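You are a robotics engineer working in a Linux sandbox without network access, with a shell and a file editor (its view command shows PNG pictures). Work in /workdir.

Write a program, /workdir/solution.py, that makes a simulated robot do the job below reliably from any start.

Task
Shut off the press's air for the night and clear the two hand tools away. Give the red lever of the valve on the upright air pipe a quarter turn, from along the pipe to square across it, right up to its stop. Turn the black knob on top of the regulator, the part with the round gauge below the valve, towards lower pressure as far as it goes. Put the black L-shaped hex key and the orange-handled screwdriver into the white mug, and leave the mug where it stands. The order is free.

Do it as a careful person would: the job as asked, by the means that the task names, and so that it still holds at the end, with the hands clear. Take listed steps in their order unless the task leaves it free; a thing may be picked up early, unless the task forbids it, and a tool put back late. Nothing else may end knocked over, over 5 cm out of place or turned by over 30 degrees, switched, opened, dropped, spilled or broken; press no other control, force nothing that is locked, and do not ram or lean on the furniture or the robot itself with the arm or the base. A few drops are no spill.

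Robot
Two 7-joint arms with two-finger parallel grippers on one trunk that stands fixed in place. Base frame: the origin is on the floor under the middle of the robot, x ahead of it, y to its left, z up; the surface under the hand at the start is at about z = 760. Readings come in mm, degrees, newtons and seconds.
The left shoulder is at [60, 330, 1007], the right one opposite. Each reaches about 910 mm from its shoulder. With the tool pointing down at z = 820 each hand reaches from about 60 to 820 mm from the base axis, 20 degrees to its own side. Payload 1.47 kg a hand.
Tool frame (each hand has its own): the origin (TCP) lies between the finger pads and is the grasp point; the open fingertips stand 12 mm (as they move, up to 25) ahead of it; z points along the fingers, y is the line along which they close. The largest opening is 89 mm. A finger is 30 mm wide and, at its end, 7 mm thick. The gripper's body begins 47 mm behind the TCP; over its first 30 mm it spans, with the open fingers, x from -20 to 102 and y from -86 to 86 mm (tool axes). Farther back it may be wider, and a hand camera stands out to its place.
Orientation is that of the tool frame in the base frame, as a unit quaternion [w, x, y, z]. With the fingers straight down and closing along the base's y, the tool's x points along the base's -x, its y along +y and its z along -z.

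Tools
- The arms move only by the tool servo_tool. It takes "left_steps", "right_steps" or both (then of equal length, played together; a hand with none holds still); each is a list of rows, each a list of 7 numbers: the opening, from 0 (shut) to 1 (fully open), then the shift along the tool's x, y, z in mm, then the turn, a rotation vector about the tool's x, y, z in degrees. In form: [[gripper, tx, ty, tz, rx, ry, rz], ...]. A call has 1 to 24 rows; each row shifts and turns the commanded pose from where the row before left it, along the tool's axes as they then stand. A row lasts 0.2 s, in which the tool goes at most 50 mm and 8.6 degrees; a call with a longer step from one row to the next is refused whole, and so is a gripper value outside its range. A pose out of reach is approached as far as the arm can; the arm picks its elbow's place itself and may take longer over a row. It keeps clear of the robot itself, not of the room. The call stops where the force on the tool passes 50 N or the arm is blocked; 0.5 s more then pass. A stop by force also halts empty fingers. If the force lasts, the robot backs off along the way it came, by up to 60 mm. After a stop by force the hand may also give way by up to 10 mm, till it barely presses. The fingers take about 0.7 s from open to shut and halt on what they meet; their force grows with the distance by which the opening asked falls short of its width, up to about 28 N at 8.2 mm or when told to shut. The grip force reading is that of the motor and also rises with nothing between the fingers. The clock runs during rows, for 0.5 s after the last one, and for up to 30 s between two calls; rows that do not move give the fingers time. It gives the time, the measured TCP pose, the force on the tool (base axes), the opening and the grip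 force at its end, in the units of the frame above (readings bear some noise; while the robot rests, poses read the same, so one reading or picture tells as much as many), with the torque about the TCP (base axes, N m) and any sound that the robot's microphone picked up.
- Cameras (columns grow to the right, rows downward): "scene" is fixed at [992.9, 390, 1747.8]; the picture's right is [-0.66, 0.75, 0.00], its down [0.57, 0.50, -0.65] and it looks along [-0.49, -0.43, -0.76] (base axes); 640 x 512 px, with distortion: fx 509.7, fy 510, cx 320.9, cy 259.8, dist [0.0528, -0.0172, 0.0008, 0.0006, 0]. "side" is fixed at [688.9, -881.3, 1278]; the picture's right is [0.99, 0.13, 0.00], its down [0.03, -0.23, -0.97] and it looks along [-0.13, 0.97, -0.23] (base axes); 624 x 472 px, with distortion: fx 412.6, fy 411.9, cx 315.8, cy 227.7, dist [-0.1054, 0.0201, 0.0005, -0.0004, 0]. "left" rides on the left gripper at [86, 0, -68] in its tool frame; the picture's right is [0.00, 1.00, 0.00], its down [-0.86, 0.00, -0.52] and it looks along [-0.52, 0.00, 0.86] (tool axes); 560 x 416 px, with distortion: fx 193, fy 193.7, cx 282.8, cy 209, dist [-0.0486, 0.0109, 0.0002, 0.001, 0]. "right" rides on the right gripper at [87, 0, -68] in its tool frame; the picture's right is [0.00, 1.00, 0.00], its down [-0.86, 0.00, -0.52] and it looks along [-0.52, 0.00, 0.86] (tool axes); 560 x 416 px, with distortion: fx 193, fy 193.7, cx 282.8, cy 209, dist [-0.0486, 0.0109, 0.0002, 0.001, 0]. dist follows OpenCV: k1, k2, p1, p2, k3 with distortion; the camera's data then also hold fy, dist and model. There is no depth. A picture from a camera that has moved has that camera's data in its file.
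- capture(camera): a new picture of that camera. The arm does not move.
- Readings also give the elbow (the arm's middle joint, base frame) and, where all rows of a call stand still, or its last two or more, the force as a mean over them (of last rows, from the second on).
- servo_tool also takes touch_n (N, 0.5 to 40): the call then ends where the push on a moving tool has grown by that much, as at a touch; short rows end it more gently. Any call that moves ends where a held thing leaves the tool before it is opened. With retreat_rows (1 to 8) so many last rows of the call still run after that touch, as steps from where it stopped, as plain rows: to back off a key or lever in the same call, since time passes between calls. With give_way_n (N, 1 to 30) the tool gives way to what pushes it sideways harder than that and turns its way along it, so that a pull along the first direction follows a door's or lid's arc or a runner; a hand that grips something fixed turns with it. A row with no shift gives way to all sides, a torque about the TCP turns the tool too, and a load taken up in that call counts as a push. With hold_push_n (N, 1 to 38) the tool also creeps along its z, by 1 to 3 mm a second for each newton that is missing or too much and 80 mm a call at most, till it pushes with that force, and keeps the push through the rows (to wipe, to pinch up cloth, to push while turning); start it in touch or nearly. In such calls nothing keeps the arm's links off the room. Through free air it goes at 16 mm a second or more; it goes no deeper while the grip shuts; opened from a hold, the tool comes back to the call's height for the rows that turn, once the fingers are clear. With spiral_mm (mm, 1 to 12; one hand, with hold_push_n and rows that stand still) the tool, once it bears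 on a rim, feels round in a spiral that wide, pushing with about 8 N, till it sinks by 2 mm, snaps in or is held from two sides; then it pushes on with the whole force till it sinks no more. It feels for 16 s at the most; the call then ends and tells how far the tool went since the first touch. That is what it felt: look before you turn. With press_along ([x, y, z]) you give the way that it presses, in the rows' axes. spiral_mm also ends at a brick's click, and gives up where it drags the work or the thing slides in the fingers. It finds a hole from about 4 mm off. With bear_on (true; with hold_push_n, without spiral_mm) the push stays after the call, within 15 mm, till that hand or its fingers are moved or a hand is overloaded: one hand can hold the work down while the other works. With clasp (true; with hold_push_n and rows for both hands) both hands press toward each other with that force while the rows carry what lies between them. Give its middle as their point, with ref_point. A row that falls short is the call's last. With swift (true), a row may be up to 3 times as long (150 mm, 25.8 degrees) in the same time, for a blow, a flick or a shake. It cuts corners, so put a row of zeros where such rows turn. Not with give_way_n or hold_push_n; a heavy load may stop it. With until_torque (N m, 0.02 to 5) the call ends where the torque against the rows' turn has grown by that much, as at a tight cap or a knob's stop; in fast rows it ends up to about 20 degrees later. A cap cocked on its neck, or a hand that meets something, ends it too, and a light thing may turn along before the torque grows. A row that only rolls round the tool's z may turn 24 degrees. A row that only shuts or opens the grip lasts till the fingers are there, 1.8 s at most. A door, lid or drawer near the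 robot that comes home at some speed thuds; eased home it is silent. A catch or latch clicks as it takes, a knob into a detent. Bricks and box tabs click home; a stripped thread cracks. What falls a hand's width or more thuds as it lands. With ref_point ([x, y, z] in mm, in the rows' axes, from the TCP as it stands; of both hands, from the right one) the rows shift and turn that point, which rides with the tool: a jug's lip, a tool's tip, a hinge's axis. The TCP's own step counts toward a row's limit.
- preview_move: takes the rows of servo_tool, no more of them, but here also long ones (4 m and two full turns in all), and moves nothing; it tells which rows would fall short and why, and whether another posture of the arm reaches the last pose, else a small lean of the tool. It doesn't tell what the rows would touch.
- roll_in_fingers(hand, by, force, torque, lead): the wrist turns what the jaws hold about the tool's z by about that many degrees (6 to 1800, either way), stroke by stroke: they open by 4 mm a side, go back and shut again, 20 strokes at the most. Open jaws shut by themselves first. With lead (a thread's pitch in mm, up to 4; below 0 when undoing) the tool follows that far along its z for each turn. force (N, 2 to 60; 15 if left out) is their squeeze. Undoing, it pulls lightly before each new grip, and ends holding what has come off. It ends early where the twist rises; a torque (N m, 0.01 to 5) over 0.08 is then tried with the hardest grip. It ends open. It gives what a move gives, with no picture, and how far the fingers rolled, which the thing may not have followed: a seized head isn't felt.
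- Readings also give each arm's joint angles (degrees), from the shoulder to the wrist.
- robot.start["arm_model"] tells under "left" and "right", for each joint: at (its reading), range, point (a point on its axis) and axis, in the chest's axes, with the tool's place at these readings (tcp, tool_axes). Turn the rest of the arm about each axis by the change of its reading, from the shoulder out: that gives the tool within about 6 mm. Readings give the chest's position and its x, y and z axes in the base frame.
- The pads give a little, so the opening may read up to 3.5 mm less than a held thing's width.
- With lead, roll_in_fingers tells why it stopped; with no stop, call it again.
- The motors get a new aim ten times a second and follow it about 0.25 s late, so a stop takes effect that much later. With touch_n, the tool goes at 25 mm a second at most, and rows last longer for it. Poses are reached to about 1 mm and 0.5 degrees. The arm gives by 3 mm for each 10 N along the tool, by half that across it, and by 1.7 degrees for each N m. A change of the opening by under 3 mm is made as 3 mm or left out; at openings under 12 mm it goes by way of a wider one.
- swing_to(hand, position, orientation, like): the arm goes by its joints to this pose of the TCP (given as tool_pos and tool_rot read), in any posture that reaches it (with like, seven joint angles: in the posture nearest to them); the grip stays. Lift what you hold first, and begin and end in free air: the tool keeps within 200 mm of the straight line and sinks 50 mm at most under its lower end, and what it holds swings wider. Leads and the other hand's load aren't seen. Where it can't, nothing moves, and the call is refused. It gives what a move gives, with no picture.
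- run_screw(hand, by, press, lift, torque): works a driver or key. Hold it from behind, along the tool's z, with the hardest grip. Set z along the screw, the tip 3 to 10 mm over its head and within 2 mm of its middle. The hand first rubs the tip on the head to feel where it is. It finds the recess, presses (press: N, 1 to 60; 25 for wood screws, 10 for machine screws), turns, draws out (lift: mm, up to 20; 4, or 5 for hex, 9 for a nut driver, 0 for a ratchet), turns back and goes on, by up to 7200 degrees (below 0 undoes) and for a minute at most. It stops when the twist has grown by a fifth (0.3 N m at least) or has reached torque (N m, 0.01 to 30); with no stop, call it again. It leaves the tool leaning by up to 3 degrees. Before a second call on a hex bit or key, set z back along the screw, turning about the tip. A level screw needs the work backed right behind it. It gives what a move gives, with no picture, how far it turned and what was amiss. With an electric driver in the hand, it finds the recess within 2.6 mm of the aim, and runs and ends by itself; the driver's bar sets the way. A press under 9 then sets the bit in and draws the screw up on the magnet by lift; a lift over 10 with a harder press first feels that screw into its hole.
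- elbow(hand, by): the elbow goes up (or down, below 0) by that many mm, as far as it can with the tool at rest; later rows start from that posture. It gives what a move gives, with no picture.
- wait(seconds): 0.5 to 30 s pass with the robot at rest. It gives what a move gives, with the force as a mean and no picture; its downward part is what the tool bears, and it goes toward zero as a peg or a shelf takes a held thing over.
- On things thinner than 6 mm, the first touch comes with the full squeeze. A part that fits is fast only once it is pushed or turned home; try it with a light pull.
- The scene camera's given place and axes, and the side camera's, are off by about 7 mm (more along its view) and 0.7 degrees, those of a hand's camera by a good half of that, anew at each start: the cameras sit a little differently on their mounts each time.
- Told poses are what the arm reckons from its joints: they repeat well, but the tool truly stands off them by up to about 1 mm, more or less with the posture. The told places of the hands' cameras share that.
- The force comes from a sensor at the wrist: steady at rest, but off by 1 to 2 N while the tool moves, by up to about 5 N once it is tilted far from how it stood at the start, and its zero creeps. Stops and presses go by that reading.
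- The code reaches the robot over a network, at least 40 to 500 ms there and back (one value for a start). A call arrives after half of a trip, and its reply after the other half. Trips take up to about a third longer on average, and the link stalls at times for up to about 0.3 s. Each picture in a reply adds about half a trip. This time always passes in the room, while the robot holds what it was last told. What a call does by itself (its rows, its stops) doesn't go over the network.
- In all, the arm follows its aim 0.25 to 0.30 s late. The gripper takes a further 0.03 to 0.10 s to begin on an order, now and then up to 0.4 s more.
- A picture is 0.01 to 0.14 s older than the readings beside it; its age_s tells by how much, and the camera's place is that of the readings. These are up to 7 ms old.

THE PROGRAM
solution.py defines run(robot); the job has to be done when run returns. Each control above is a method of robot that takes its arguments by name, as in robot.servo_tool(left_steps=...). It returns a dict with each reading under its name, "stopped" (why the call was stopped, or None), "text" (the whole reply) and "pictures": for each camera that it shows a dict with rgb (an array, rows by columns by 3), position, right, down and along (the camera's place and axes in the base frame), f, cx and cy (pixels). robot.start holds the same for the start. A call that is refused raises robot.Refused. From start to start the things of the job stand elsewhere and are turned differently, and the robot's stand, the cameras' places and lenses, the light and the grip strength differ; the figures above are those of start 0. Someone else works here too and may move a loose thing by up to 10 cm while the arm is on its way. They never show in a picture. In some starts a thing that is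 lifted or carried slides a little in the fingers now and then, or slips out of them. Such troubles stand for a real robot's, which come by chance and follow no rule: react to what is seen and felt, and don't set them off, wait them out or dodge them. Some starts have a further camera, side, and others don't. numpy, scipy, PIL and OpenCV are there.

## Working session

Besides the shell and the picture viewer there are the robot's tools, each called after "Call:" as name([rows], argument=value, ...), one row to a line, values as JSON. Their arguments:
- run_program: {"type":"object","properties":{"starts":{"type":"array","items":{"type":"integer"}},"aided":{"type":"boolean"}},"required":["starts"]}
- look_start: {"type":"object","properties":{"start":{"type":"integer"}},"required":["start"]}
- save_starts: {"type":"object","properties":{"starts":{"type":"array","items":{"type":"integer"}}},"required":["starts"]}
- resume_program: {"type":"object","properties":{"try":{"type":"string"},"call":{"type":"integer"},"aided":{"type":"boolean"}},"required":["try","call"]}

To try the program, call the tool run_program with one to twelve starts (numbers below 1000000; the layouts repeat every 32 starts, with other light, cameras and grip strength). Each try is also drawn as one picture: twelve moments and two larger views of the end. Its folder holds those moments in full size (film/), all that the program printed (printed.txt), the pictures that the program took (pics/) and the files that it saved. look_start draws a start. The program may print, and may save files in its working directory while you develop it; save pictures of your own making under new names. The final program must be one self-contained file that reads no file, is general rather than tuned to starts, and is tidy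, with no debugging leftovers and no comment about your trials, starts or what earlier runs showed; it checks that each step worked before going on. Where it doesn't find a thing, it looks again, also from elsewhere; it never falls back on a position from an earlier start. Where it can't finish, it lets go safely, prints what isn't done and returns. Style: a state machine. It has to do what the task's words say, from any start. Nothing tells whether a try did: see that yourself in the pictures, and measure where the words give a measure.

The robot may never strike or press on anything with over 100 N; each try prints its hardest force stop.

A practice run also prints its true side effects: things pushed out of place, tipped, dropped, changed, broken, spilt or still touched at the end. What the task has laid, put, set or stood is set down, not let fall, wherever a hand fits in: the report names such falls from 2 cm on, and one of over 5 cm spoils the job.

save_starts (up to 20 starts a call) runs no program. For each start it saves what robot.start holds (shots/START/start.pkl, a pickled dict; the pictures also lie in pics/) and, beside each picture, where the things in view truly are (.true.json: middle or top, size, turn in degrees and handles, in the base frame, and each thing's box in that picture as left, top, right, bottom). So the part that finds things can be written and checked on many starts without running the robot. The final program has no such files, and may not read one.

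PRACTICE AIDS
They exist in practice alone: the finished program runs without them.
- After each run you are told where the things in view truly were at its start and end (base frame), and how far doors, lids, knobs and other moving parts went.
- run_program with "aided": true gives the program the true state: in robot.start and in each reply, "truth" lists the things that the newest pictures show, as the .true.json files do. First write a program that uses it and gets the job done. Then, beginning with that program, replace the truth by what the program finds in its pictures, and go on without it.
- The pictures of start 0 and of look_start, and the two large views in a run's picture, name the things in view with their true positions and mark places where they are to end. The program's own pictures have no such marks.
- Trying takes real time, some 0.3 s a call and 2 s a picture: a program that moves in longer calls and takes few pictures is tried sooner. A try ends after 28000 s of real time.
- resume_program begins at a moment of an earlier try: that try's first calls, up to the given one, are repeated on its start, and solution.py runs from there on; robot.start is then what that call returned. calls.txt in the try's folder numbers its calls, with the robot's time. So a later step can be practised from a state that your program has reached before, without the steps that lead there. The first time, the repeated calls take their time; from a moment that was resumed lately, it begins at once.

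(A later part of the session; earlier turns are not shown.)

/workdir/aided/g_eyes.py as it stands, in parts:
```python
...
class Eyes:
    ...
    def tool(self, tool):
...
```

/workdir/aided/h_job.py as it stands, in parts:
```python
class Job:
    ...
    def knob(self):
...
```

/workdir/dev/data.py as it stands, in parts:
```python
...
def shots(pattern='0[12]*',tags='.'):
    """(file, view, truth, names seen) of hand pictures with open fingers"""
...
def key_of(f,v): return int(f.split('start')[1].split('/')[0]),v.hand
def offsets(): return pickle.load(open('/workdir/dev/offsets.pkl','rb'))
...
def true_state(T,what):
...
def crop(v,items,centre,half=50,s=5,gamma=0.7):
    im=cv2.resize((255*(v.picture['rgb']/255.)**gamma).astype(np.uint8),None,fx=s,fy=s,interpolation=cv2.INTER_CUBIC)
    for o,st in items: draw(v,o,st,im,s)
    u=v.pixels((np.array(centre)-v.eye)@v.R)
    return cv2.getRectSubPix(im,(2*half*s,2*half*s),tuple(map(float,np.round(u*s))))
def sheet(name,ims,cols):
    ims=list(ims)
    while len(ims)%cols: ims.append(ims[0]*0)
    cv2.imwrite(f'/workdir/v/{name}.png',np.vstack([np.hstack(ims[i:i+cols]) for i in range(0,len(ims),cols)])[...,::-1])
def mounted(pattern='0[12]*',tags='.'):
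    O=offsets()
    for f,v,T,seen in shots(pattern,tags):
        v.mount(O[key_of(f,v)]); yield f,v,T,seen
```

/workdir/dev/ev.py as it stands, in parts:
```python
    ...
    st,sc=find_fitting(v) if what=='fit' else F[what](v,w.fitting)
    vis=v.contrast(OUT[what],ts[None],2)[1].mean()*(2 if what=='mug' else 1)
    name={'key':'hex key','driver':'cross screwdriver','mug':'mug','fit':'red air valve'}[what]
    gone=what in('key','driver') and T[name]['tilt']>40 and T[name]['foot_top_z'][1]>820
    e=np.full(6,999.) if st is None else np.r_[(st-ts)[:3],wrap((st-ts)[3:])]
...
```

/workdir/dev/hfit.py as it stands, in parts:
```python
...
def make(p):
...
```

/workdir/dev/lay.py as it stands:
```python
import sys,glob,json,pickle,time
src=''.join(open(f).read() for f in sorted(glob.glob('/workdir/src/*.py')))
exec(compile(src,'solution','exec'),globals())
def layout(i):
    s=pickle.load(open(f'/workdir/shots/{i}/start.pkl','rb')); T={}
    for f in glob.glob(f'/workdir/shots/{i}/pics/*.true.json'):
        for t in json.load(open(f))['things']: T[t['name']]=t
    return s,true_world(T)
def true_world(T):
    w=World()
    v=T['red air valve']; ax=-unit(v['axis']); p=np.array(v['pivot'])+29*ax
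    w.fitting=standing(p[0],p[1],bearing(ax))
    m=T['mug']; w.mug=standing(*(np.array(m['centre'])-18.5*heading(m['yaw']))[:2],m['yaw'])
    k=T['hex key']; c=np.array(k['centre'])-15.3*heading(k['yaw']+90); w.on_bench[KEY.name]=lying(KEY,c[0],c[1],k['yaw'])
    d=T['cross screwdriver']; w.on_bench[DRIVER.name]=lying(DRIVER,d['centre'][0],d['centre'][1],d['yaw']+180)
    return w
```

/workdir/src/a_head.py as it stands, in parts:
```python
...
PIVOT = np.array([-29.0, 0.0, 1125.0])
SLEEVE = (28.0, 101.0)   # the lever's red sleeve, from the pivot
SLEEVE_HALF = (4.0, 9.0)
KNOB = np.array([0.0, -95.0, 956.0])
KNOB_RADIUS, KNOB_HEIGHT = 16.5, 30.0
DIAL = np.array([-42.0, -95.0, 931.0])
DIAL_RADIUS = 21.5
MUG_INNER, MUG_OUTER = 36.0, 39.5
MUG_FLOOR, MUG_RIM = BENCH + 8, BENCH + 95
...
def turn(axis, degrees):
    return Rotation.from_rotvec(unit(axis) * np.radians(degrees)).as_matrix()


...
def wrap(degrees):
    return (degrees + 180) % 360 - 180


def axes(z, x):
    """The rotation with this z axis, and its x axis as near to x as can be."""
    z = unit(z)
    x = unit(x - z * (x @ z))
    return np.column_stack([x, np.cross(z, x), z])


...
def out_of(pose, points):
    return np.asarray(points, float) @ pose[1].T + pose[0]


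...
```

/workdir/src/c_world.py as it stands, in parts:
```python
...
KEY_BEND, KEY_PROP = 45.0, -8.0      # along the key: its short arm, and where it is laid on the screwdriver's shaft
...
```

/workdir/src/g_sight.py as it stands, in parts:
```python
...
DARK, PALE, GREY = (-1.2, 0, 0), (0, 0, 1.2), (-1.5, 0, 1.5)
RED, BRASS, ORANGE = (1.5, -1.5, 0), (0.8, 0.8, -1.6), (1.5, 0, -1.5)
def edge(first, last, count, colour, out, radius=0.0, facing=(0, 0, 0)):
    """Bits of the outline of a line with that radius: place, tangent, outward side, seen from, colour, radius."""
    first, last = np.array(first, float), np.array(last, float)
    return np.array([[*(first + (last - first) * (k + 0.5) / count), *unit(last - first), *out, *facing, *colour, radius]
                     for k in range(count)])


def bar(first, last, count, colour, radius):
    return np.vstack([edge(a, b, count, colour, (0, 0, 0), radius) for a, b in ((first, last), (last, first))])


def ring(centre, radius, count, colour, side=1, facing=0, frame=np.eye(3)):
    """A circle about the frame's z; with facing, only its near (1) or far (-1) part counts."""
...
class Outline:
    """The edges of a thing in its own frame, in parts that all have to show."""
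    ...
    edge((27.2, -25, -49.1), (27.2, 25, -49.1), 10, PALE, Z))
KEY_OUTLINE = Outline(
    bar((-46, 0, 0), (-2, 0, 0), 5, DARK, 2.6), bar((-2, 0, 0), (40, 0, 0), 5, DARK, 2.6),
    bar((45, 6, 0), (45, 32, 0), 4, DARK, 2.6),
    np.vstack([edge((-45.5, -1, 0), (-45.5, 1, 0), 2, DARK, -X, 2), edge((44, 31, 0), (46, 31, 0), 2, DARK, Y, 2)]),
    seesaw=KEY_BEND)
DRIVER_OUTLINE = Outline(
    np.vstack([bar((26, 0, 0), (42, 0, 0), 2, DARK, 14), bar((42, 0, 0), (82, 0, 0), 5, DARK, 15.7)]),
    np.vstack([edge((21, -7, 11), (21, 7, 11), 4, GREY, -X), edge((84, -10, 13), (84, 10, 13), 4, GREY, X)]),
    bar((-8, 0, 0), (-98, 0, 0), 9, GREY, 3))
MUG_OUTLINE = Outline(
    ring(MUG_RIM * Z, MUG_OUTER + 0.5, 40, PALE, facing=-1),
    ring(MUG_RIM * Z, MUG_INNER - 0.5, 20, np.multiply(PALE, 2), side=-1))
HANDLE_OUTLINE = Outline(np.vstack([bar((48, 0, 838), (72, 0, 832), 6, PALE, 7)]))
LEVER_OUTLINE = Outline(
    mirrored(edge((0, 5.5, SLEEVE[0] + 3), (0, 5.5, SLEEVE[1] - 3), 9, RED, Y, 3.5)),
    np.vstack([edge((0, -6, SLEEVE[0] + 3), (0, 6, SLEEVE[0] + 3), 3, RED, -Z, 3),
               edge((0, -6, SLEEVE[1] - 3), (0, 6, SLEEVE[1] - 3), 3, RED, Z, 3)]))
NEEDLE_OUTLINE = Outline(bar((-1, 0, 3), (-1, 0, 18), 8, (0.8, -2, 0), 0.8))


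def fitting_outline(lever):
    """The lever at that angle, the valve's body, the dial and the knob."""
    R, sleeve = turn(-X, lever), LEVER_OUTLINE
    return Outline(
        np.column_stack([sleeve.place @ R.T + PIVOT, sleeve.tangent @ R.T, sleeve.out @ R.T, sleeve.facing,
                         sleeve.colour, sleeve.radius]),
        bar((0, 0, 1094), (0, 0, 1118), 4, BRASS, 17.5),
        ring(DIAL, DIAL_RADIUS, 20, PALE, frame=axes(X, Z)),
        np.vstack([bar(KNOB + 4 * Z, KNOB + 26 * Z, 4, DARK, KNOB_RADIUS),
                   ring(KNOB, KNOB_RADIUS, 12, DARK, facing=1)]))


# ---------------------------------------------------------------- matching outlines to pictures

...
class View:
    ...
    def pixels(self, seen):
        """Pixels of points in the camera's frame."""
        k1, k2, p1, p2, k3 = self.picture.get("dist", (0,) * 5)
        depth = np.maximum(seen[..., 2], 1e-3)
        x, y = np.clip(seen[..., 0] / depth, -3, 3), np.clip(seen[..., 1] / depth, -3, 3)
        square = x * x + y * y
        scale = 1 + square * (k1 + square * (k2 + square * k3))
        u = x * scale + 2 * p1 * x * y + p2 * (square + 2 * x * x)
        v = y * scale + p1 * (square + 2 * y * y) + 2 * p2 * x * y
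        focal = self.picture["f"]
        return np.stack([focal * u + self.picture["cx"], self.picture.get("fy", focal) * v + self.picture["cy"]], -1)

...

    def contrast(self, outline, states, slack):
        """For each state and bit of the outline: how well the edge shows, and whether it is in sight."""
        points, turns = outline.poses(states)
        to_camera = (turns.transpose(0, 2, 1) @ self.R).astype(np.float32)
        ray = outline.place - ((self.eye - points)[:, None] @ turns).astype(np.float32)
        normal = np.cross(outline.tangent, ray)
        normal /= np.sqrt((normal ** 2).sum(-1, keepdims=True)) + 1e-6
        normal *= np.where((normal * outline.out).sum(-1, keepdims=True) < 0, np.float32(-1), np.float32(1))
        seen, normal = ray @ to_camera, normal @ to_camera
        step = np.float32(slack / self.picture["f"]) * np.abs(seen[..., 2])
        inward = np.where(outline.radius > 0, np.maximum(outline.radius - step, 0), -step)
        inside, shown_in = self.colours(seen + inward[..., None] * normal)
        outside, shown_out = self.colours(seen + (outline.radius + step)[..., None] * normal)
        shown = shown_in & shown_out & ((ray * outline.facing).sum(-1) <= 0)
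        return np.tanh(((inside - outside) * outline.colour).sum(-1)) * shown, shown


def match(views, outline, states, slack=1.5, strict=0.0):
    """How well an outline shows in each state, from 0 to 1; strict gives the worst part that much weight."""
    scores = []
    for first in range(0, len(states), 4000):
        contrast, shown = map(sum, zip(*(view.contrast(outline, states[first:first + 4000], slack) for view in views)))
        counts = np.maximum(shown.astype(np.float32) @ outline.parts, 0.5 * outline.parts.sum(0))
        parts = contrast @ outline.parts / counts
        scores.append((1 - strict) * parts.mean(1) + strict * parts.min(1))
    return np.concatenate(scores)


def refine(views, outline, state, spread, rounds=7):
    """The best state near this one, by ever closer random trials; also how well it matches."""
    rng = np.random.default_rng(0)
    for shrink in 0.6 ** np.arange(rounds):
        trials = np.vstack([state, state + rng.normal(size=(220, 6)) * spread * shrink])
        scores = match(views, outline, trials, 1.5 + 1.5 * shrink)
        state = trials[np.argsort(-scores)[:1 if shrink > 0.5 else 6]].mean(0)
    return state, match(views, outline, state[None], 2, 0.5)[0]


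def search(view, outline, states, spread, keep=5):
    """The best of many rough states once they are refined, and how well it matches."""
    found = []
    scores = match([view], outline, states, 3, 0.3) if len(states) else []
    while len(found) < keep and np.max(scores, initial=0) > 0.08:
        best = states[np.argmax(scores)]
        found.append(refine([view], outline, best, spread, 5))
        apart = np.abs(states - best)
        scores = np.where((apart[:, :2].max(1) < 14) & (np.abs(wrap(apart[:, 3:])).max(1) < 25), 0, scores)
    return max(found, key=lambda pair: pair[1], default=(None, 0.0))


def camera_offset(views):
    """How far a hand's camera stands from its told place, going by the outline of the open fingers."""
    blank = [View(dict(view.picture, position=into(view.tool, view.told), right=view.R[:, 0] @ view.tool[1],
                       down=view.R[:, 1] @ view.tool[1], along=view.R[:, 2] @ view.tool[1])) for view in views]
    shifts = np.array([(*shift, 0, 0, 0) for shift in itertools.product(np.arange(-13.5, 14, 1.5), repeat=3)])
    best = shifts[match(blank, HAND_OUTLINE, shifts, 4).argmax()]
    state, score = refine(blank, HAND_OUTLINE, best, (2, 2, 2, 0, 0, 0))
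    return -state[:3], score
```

View /workdir/v/h1.png

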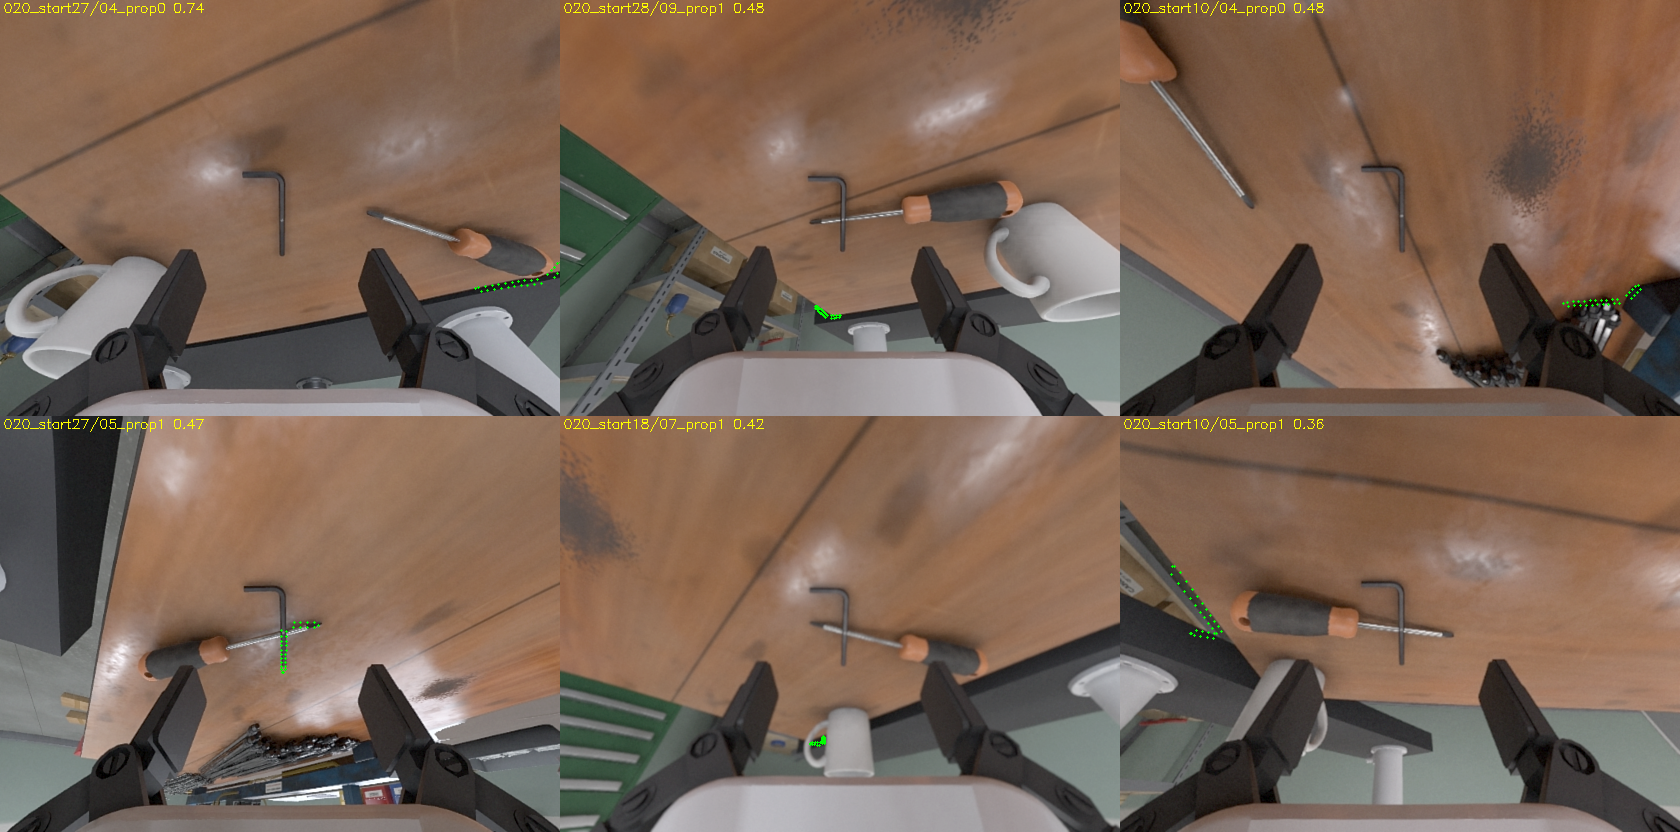

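View /workdir/v/h.png

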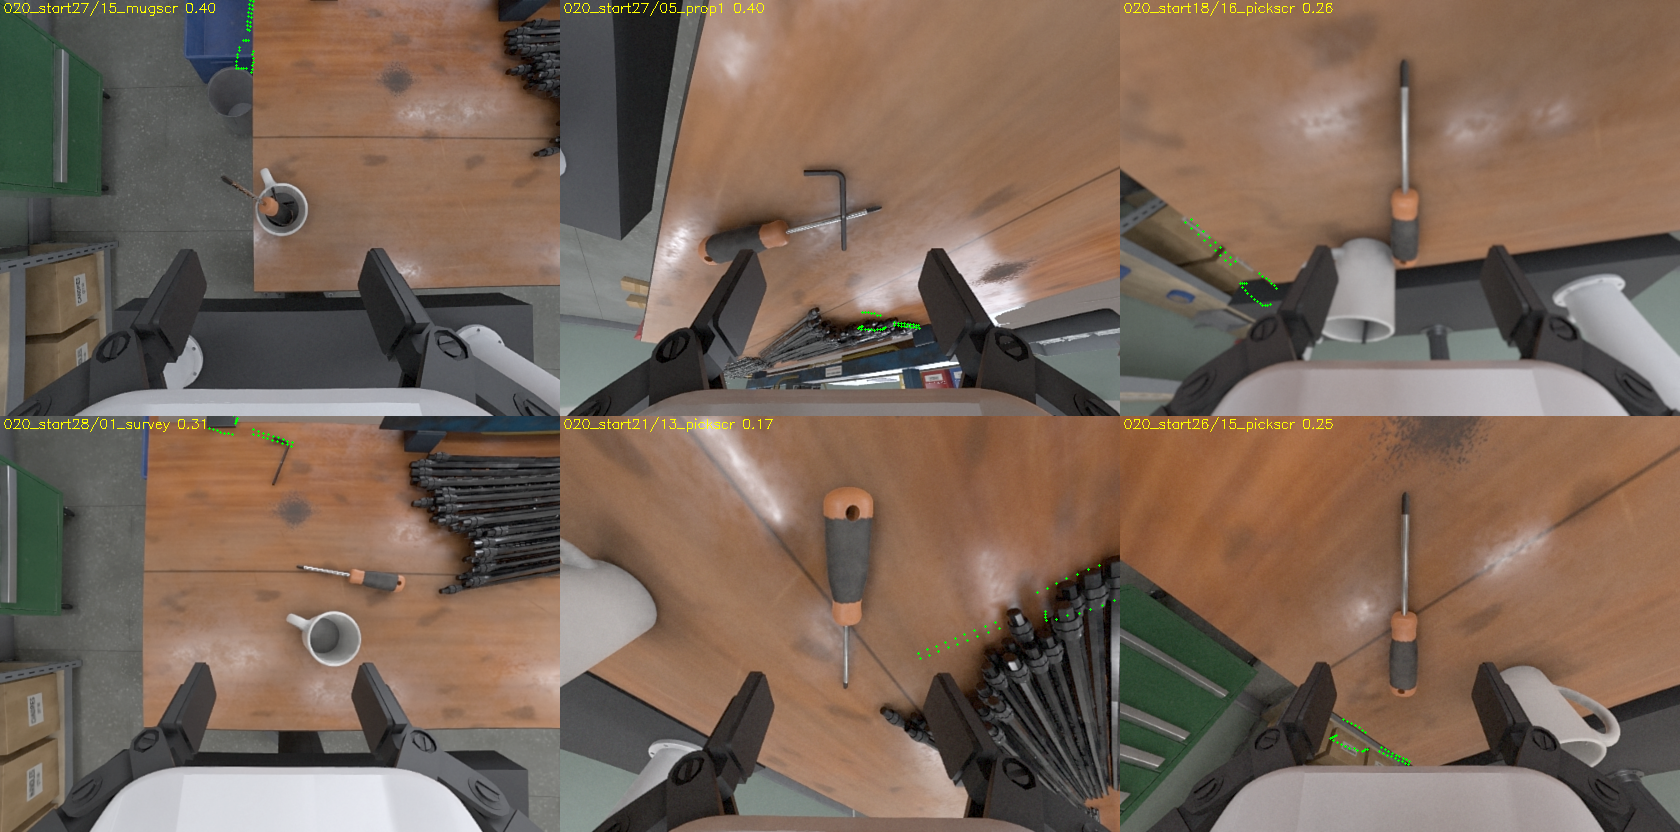

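```bash
cd /workdir && export OMP_NUM_THREADS=1 && python3 - <<'E'
s=open('/workdir/src/g_sight.py').read()
s=s.replace('''def bar(first, last, count, colour, radius):
    return np.vstack([edge(a, b, count, colour, (0, 0, 0), radius) for a, b in ((first, last), (last, first))])
''','''def bar(first, last, count, colour, radius):
    """Both sides of a round bar."""
    return [edge(a, b, count, colour, (0, 0, 0), radius) for a, b in ((first, last), (last, first))]
''')
a=s.index('KEY_OUTLINE = '); b=s.index('# ---------------------------------------------------------------- matching')
s=s[:a]+'''KEY_OUTLINE = Outline(
    *bar((-46, 0, 0), (-2, 0, 0), 5, DARK, 2.6), *bar((-2, 0, 0), (40, 0, 0), 5, DARK, 2.6),
    *bar((45, 7, 0), (45, 32, 0), 4, DARK, 2.6),
    edge((-45.5, -1, 0), (-45.5, 1, 0), 2, DARK, -X, 2), edge((44, 31, 0), (46, 31, 0), 2, DARK, Y, 2),
    seesaw=KEY_BEND)
DRIVER_OUTLINE = Outline(
    *map(np.vstack, zip(bar((26, 0, 0), (42, 0, 0), 2, DARK, 14), bar((42, 0, 0), (82, 0, 0), 5, DARK, 15.7))),
    edge((23, -7, 13), (23, 7, 13), 4, GREY, -X), edge((85, -9, 14), (85, 9, 14), 4, GREY, X),
    *bar((-8, 0, 0), (-98, 0, 0), 9, GREY, 3))
MUG_OUTLINE = Outline(
    ring(MUG_RIM * Z, MUG_OUTER + 0.5, 40, PALE, facing=-1),
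    ring(MUG_RIM * Z, MUG_INNER - 0.5, 20, np.multiply(PALE, 2), side=-1))
HANDLE_OUTLINE = Outline(*bar((48, 0, 838), (72, 0, 832), 6, PALE, 7))
LEVER_OUTLINE = Outline(
    *(edge((0, 5.5 * side, SLEEVE[0] + 3), (0, 5.5 * side, SLEEVE[1] - 3), 9, RED, side * Y, 3.5) for side in (1, -1)),
    np.vstack([edge((0, -6, SLEEVE[0] + 3), (0, 6, SLEEVE[0] + 3), 3, RED, -Z, 3),
               edge((0, -6, SLEEVE[1] - 3), (0, 6, SLEEVE[1] - 3), 3, RED, Z, 3)]))
NEEDLE_OUTLINE = Outline(*bar((-1, 0, 3), (-1, 0, 18), 8, (0.8, -2, 0), 0.8))


def fitting_outline(lever):
    """The lever at that angle, the valve's body, the dial and the knob."""
    R, sleeve = turn(-X, lever), LEVER_OUTLINE
    return Outline(
        np.column_stack([sleeve.place @ R.T + PIVOT, sleeve.tangent @ R.T, sleeve.out @ R.T, sleeve.facing,
                         sleeve.colour, sleeve.radius]),
        np.vstack(bar((0, 0, 1094), (0, 0, 1118), 4, BRASS, 17.5)),
        ring(DIAL, DIAL_RADIUS, 20, PALE, frame=axes(X, Z)),
        np.vstack([*bar(KNOB + 4 * Z, KNOB + 26 * Z, 4, DARK, KNOB_RADIUS),
                   ring(KNOB, KNOB_RADIUS, 12, DARK, facing=1)]))


'''+s[b:]
s=s.replace('''    def contrast(self, outline, states, slack):
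        """For each state and bit of the outline: how well the edge shows, and whether it is in sight."""''','''    def contrast(self, outline, states, slack, gain):
        """For each state and bit of the outline: how well the edge shows, and whether it is in sight."""''')
s=s.replace("np.tanh(((inside - outside) * outline.colour).sum(-1)) * shown","np.tanh(gain * ((inside - outside) * outline.colour).sum(-1)) * shown")
a=s.index('def match('); b=s.index('def camera_offset')
s=s[:a]+'''def match(views, outline, states, slack=1.5, strict=0.0):
    """How well an outline shows in each state, up to 1; a strict match minds the worst part more than the contrast."""
    scores = []
    for first in range(0, len(states), 4000):
        some = states[first:first + 4000]
        contrast, shown = map(sum, zip(*(view.contrast(outline, some, slack, 0.7 + 3 * strict) for view in views)))
        counts = np.maximum(shown.astype(np.float32) @ outline.parts, 0.5 * outline.parts.sum(0))
        parts = contrast @ outline.parts / counts
        scores.append((1 - strict) * parts.mean(1) + strict * parts.min(1))
    return np.concatenate(scores)


def refine(views, outline, state, spread, rounds=8):
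    """The best state near this one, by ever closer random trials; also how well it matches."""
    rng = np.random.default_rng(0)
    for shrink in 0.65 ** np.arange(rounds):
        trials = np.vstack([state, state + rng.normal(size=(250, 6)) * spread * shrink])
        scores = match(views, outline, trials, 1 + 2 * shrink)
        state = trials[np.argsort(-scores)[:1 if shrink > 0.5 else 6]].mean(0)
    return state, match(views, outline, state[None], 2.5, 0.5)[0]


def search(view, outline, states, spread, keep=6):
    """The best of many rough states once they are refined, and how well it matches."""
    found = []
    scores = match([view], outline, states, 3.5, 0.25) if len(states) else []
    while len(found) < keep and np.max(scores, initial=0) > 0.1:
        best = states[np.argmax(scores)]
        found.append(refine([view], outline, best, spread))
        apart = np.abs(states - best)
        scores = np.where((apart[:, :2].max(1) < 14) & (np.abs(wrap(apart[:, 3:])).max(1) < 25), 0, scores)
    return max(found, key=lambda pair: pair[1], default=(None, 0.0))


'''+s[b:]
open('/workdir/src/g_sight.py','w').write(s)
E
cd dev && sed -i 's/ts\[None\],2)\[1\]/ts[None],2,1)[1]/' ev.py && cat > dims.py <<'E'
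from data import *
D=[(f,v,T) for f,v,T,seen in mounted('0[12]*','survey|prop|fetch|pick')]
def fit(name,make,p,items,step):
    p=np.array(p,float)
    def score(p):
        o=make(*p); return np.mean([match([v],o,st[None],1.3)[0] for v,st in items])
    best=score(p); print(name,len(items),'start',best)
    for d in (2,1,0.5,0.25):
        for rep in range(3):
            ch=False
            for i in range(len(p)):
                for sg in (1,-1):
                    q=p.copy(); q[i]+=sg*d*step[i]; s=score(q)
                    if s>best: best,p,ch=s,q,True; break
            if not ch: break
    print(p,best,flush=True)
def near(o,what,D,far=330):
    it=[]
    for f,v,T in D:
        name={'key':'hex key','driver':'cross screwdriver'}.get(what)
        if name and T[name]['foot_top_z'][1]>(767 if what=='key' else 800): continue
        st=true_state(T,what)
        if v.contrast(o,st[None],2,1)[1].mean()>0.9 and np.linalg.norm(v.eye-st[:3])<far: it.append((v,st))
    return it[::max(1,len(it)//90)]
def drv(r1,r2,x1,z1,x2,z2,rs,zs,zg):
    return Outline(*map(np.vstack, zip(bar((26, 0, zg), (42, 0, zg), 2, DARK, r1), bar((42, 0, zg), (82, 0, zg), 5, DARK, r2))),
    edge((x1, -7, z1), (x1, 7, z1), 4, GREY, -X), edge((x2, -9, z2), (x2, 9, z2), 4, GREY, X),
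    *bar((-8, 0, zs), (-98, 0, zs), 9, GREY, rs))
fit('driver',drv,[14,15.7,23,13,85,14,3,0,0],near(DRIVER_OUTLINE,'driver',D),[1,1,1,1,1,1,.3,1,1])
def key(r,xs,x0,y1,y0,z):
    return Outline(*bar((-46, y0, z), (-2, y0, z), 5, DARK, r), *bar((-2, y0, z), (40, y0, z), 5, DARK, r),
    *bar((xs, 7, z), (xs, 32, z), 4, DARK, r),
    edge((x0, -1, z), (x0, 1, z), 2, DARK, -X, 2), edge((44, y1, z), (46, y1, z), 2, DARK, Y, 2),seesaw=45)
fit('key',key,[2.6,45,-45.5,31,0,0],near(KEY_OUTLINE,'key',D),[.3,.5,.5,.5,.5,.5])
E
time python3 dims.py
```

```text
driver 173 start 0.2207563
[15.   16.2  26.5  11.5  86.25 15.5   3.08  0.    0.75] 0.2842294
key 169 start 0.3401254
[  3.05  45.12 -46.38  31.75   0.12  -1.12] 0.3648507
real	0m10.256s
user	0m8.141s
sys	0m2.013s
```

```bash
cd /workdir/dev && export OMP_NUM_THREADS=1 && cat > bias.py <<'E'
exec(open('dims.py').read().split("def drv")[0])
K=Outline(*bar((-46, 0, 0), (-2, 0, 0), 5, DARK, 3), *bar((-2, 0, 0), (40, 0, 0), 5, DARK, 3),*bar((45, 7, 0), (45, 32, 0), 4, DARK, 3),
    edge((-45.8, -1, 0), (-45.8, 1, 0), 2, DARK, -X, 2), edge((44, 31.5, 0), (46, 31.5, 0), 2, DARK, Y, 2),seesaw=45)
O=offsets()
def bias(items,o):
    base=[v.eye.copy() for v,_ in items]
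    def score(b):
        for (v,_),e in zip(items,base): v.eye=e+v.tool[1]@b
        return -np.mean([match([v],o,st[None],2)[0] for v,st in items])
    r=optimize.minimize(score,np.zeros(3),method='Nelder-Mead',options=dict(initial_simplex=np.vstack([np.zeros(3),np.eye(3)*1.5]),xatol=0.1,fatol=1e-4))
    print(len(items),r.x,-r.fun,-score(np.zeros(3)))
bias(near(K,'key',D),K)
bias([x for x in near(K,'key',D,600) if np.linalg.norm(x[0].eye-x[1][:3])>330],K)
F=[(v,true_state(T,'fit')) for f,v,T,seen in mounted('0[12]*','fitting|lever0')]
bias(F,fitting_outline(0))
ims=[]
for f,v,T,seen in list(mounted('013*','fitting'))[:3]:
    st=true_state(T,'fit'); ims.append(crop(v,[(fitting_outline(0),st)],st[:3]+(0,-20,1160),54,5)); ims.append(crop(v,[(fitting_outline(0),st)],st[:3]+(0,-70,950),54,5))
for f,v,T,seen in list(mounted('013*','knob0'))[:3]:
    st=true_state(T,'fit'); ims.append(crop(v,[(fitting_outline(90),st)],out_of(true_world(T).fitting,(-20,-95,950)),54,5))
for f,v,T,seen in list(mounted('013*','lever1'))[:3]:
    st=true_state(T,'fit'); ims.append(crop(v,[(fitting_outline(90),st)],out_of(true_world(T).fitting,(-29,40,1125)),90,3))
sheet('h',ims,4)
E
python3 bias.py
```

```text
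169 [-0.76  0.28 -0.19] 0.45902708172798157 0.44370306
45 [-1.08  0.77  0.15] 0.40198564529418945 0.37987006
32 [-1.16  0.78 -0.63] 0.4787089228630066 0.4616456
```

View /workdir/v/h.png

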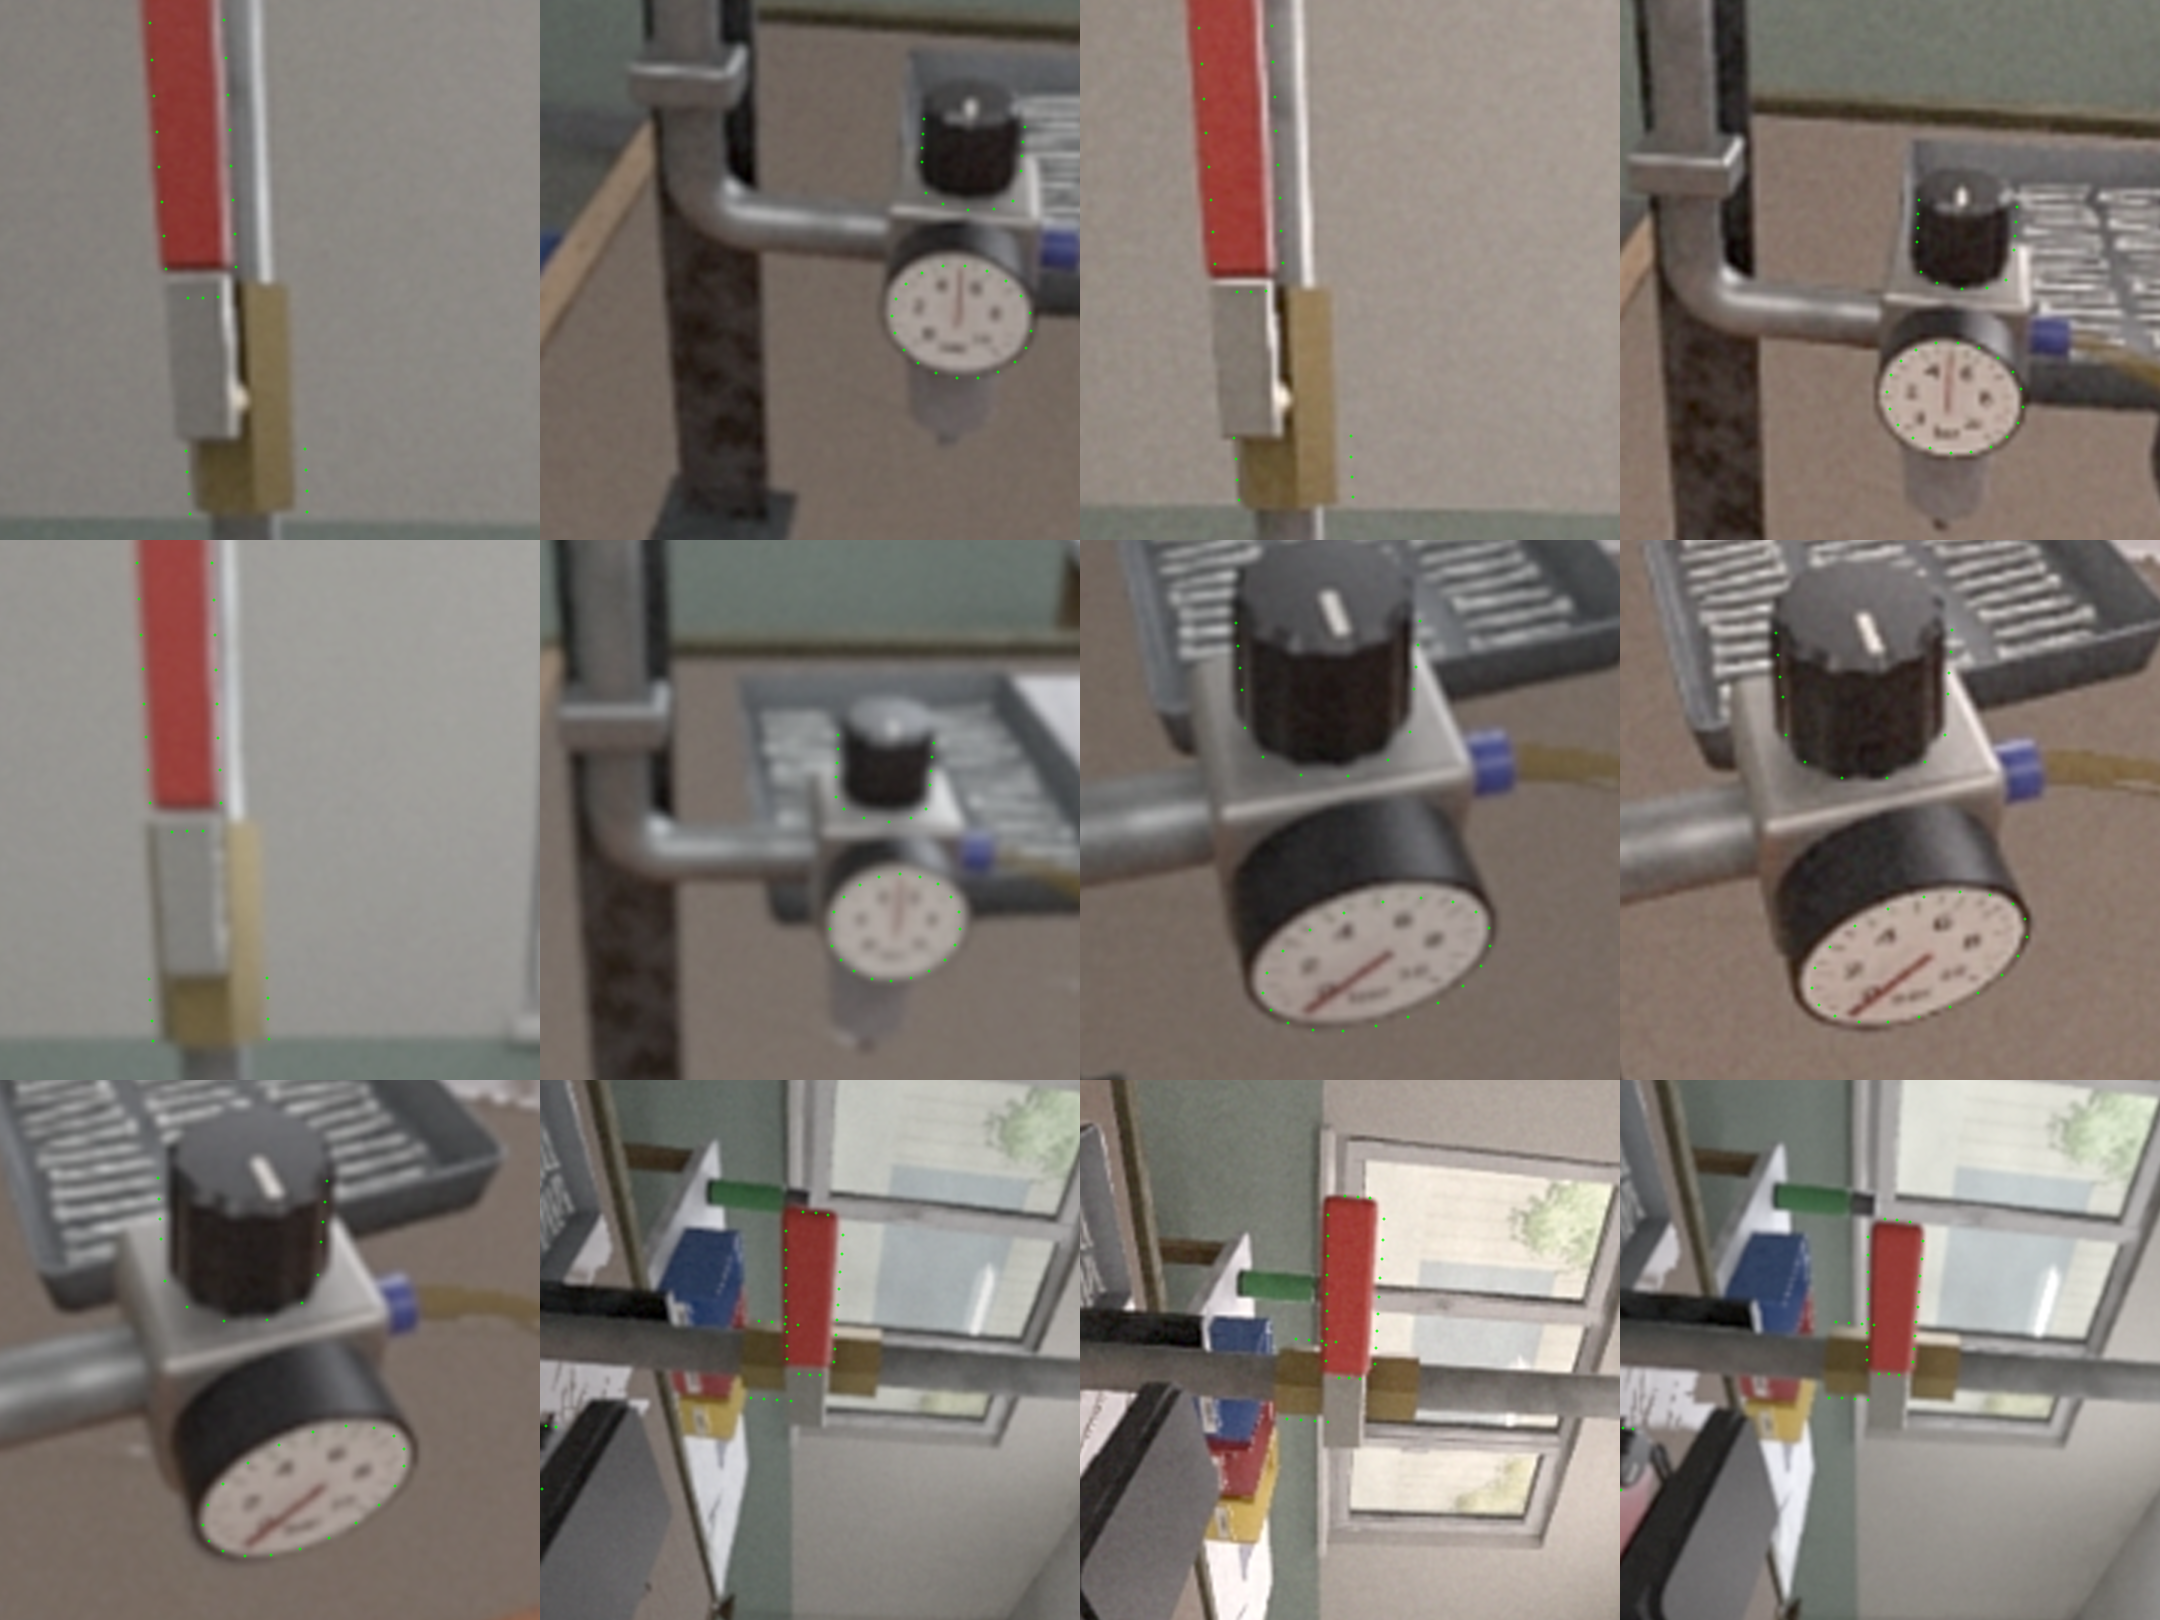

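```bash
cd /workdir && export OMP_NUM_THREADS=1 && python3 - <<'E'
s=open('/workdir/src/g_sight.py').read()
s=s.replace('''        return np.stack([focal * u + self.picture["cx"], self.picture.get("fy", focal) * v + self.picture["cy"]], -1)''',
'''        u, v = focal * u + self.picture["cx"], self.picture.get("fy", focal) * v + self.picture["cy"]
        return np.stack([u, v], -1) - 0.5''')
s=s.replace('''    *bar((-46, 0, 0), (-2, 0, 0), 5, DARK, 2.6), *bar((-2, 0, 0), (40, 0, 0), 5, DARK, 2.6),
    *bar((45, 7, 0), (45, 32, 0), 4, DARK, 2.6),
    edge((-45.5, -1, 0), (-45.5, 1, 0), 2, DARK, -X, 2), edge((44, 31, 0), (46, 31, 0), 2, DARK, Y, 2),''',
'''    *bar((-46, 0, 0), (-2, 0, 0), 5, DARK, 2.9), *bar((-2, 0, 0), (40, 0, 0), 5, DARK, 2.9),
    *bar((45, 7, 0), (45, 32, 0), 4, DARK, 2.9),
    edge((-46, -1, 0), (-46, 1, 0), 3, DARK, -X, 2), edge((44, 31.5, 0), (46, 31.5, 0), 3, DARK, Y, 2),''')
s=s.replace('''bar((26, 0, 0), (42, 0, 0), 2, DARK, 14), bar((42, 0, 0), (82, 0, 0), 5, DARK, 15.7))),
    edge((23, -7, 13), (23, 7, 13), 4, GREY, -X), edge((85, -9, 14), (85, 9, 14), 4, GREY, X),''',
'''bar((29, 0, 0), (43, 0, 0), 2, DARK, 15), bar((43, 0, 0), (83, 0, 0), 5, DARK, 16.2))),
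    edge((26.5, -7, 11.5), (26.5, 7, 11.5), 4, GREY, -X), edge((86, -9, 15), (86, 9, 15), 4, GREY, X),''')
s=s.replace("4, BRASS, 17.5)","4, BRASS, 15)")
open('/workdir/src/g_sight.py','w').write(s)
s=open('/workdir/src/a_head.py').read()
s=s.replace("SLEEVE = (28.0, 101.0)","SLEEVE = (32.0, 101.0)")
open('/workdir/src/a_head.py','w').write(s)
E
cd dev && cat > cal.py <<'E'
from data import *
import collections
G=collections.defaultdict(list)
for f,v,T,seen in shots():
    G[key_of(f,v)].append(v)
out={}
for k,vs in sorted(G.items()):
    out[k]=camera_offset(vs[::max(1,len(vs)//5)][:5])[0]
O=np.array(list(out.values())); print(O.mean(0),O.std(0))
pickle.dump(out,open('/workdir/dev/offsets.pkl','wb'))
E
python3 cal.py && sed -i '/^ims=\[\]/,$d' bias.py && python3 bias.py
```

```text
[ 1.02 -0.43 -1.96] [3.19 2.62 4.91]
169 [-0.58  0.06  0.1 ] 0.4574238359928131 0.4505625
45 [-0.48  0.12  0.52] 0.4021850526332855 0.3989787
32 [-0.3   0.13 -0.01] 0.5062438249588013 0.50539696
```

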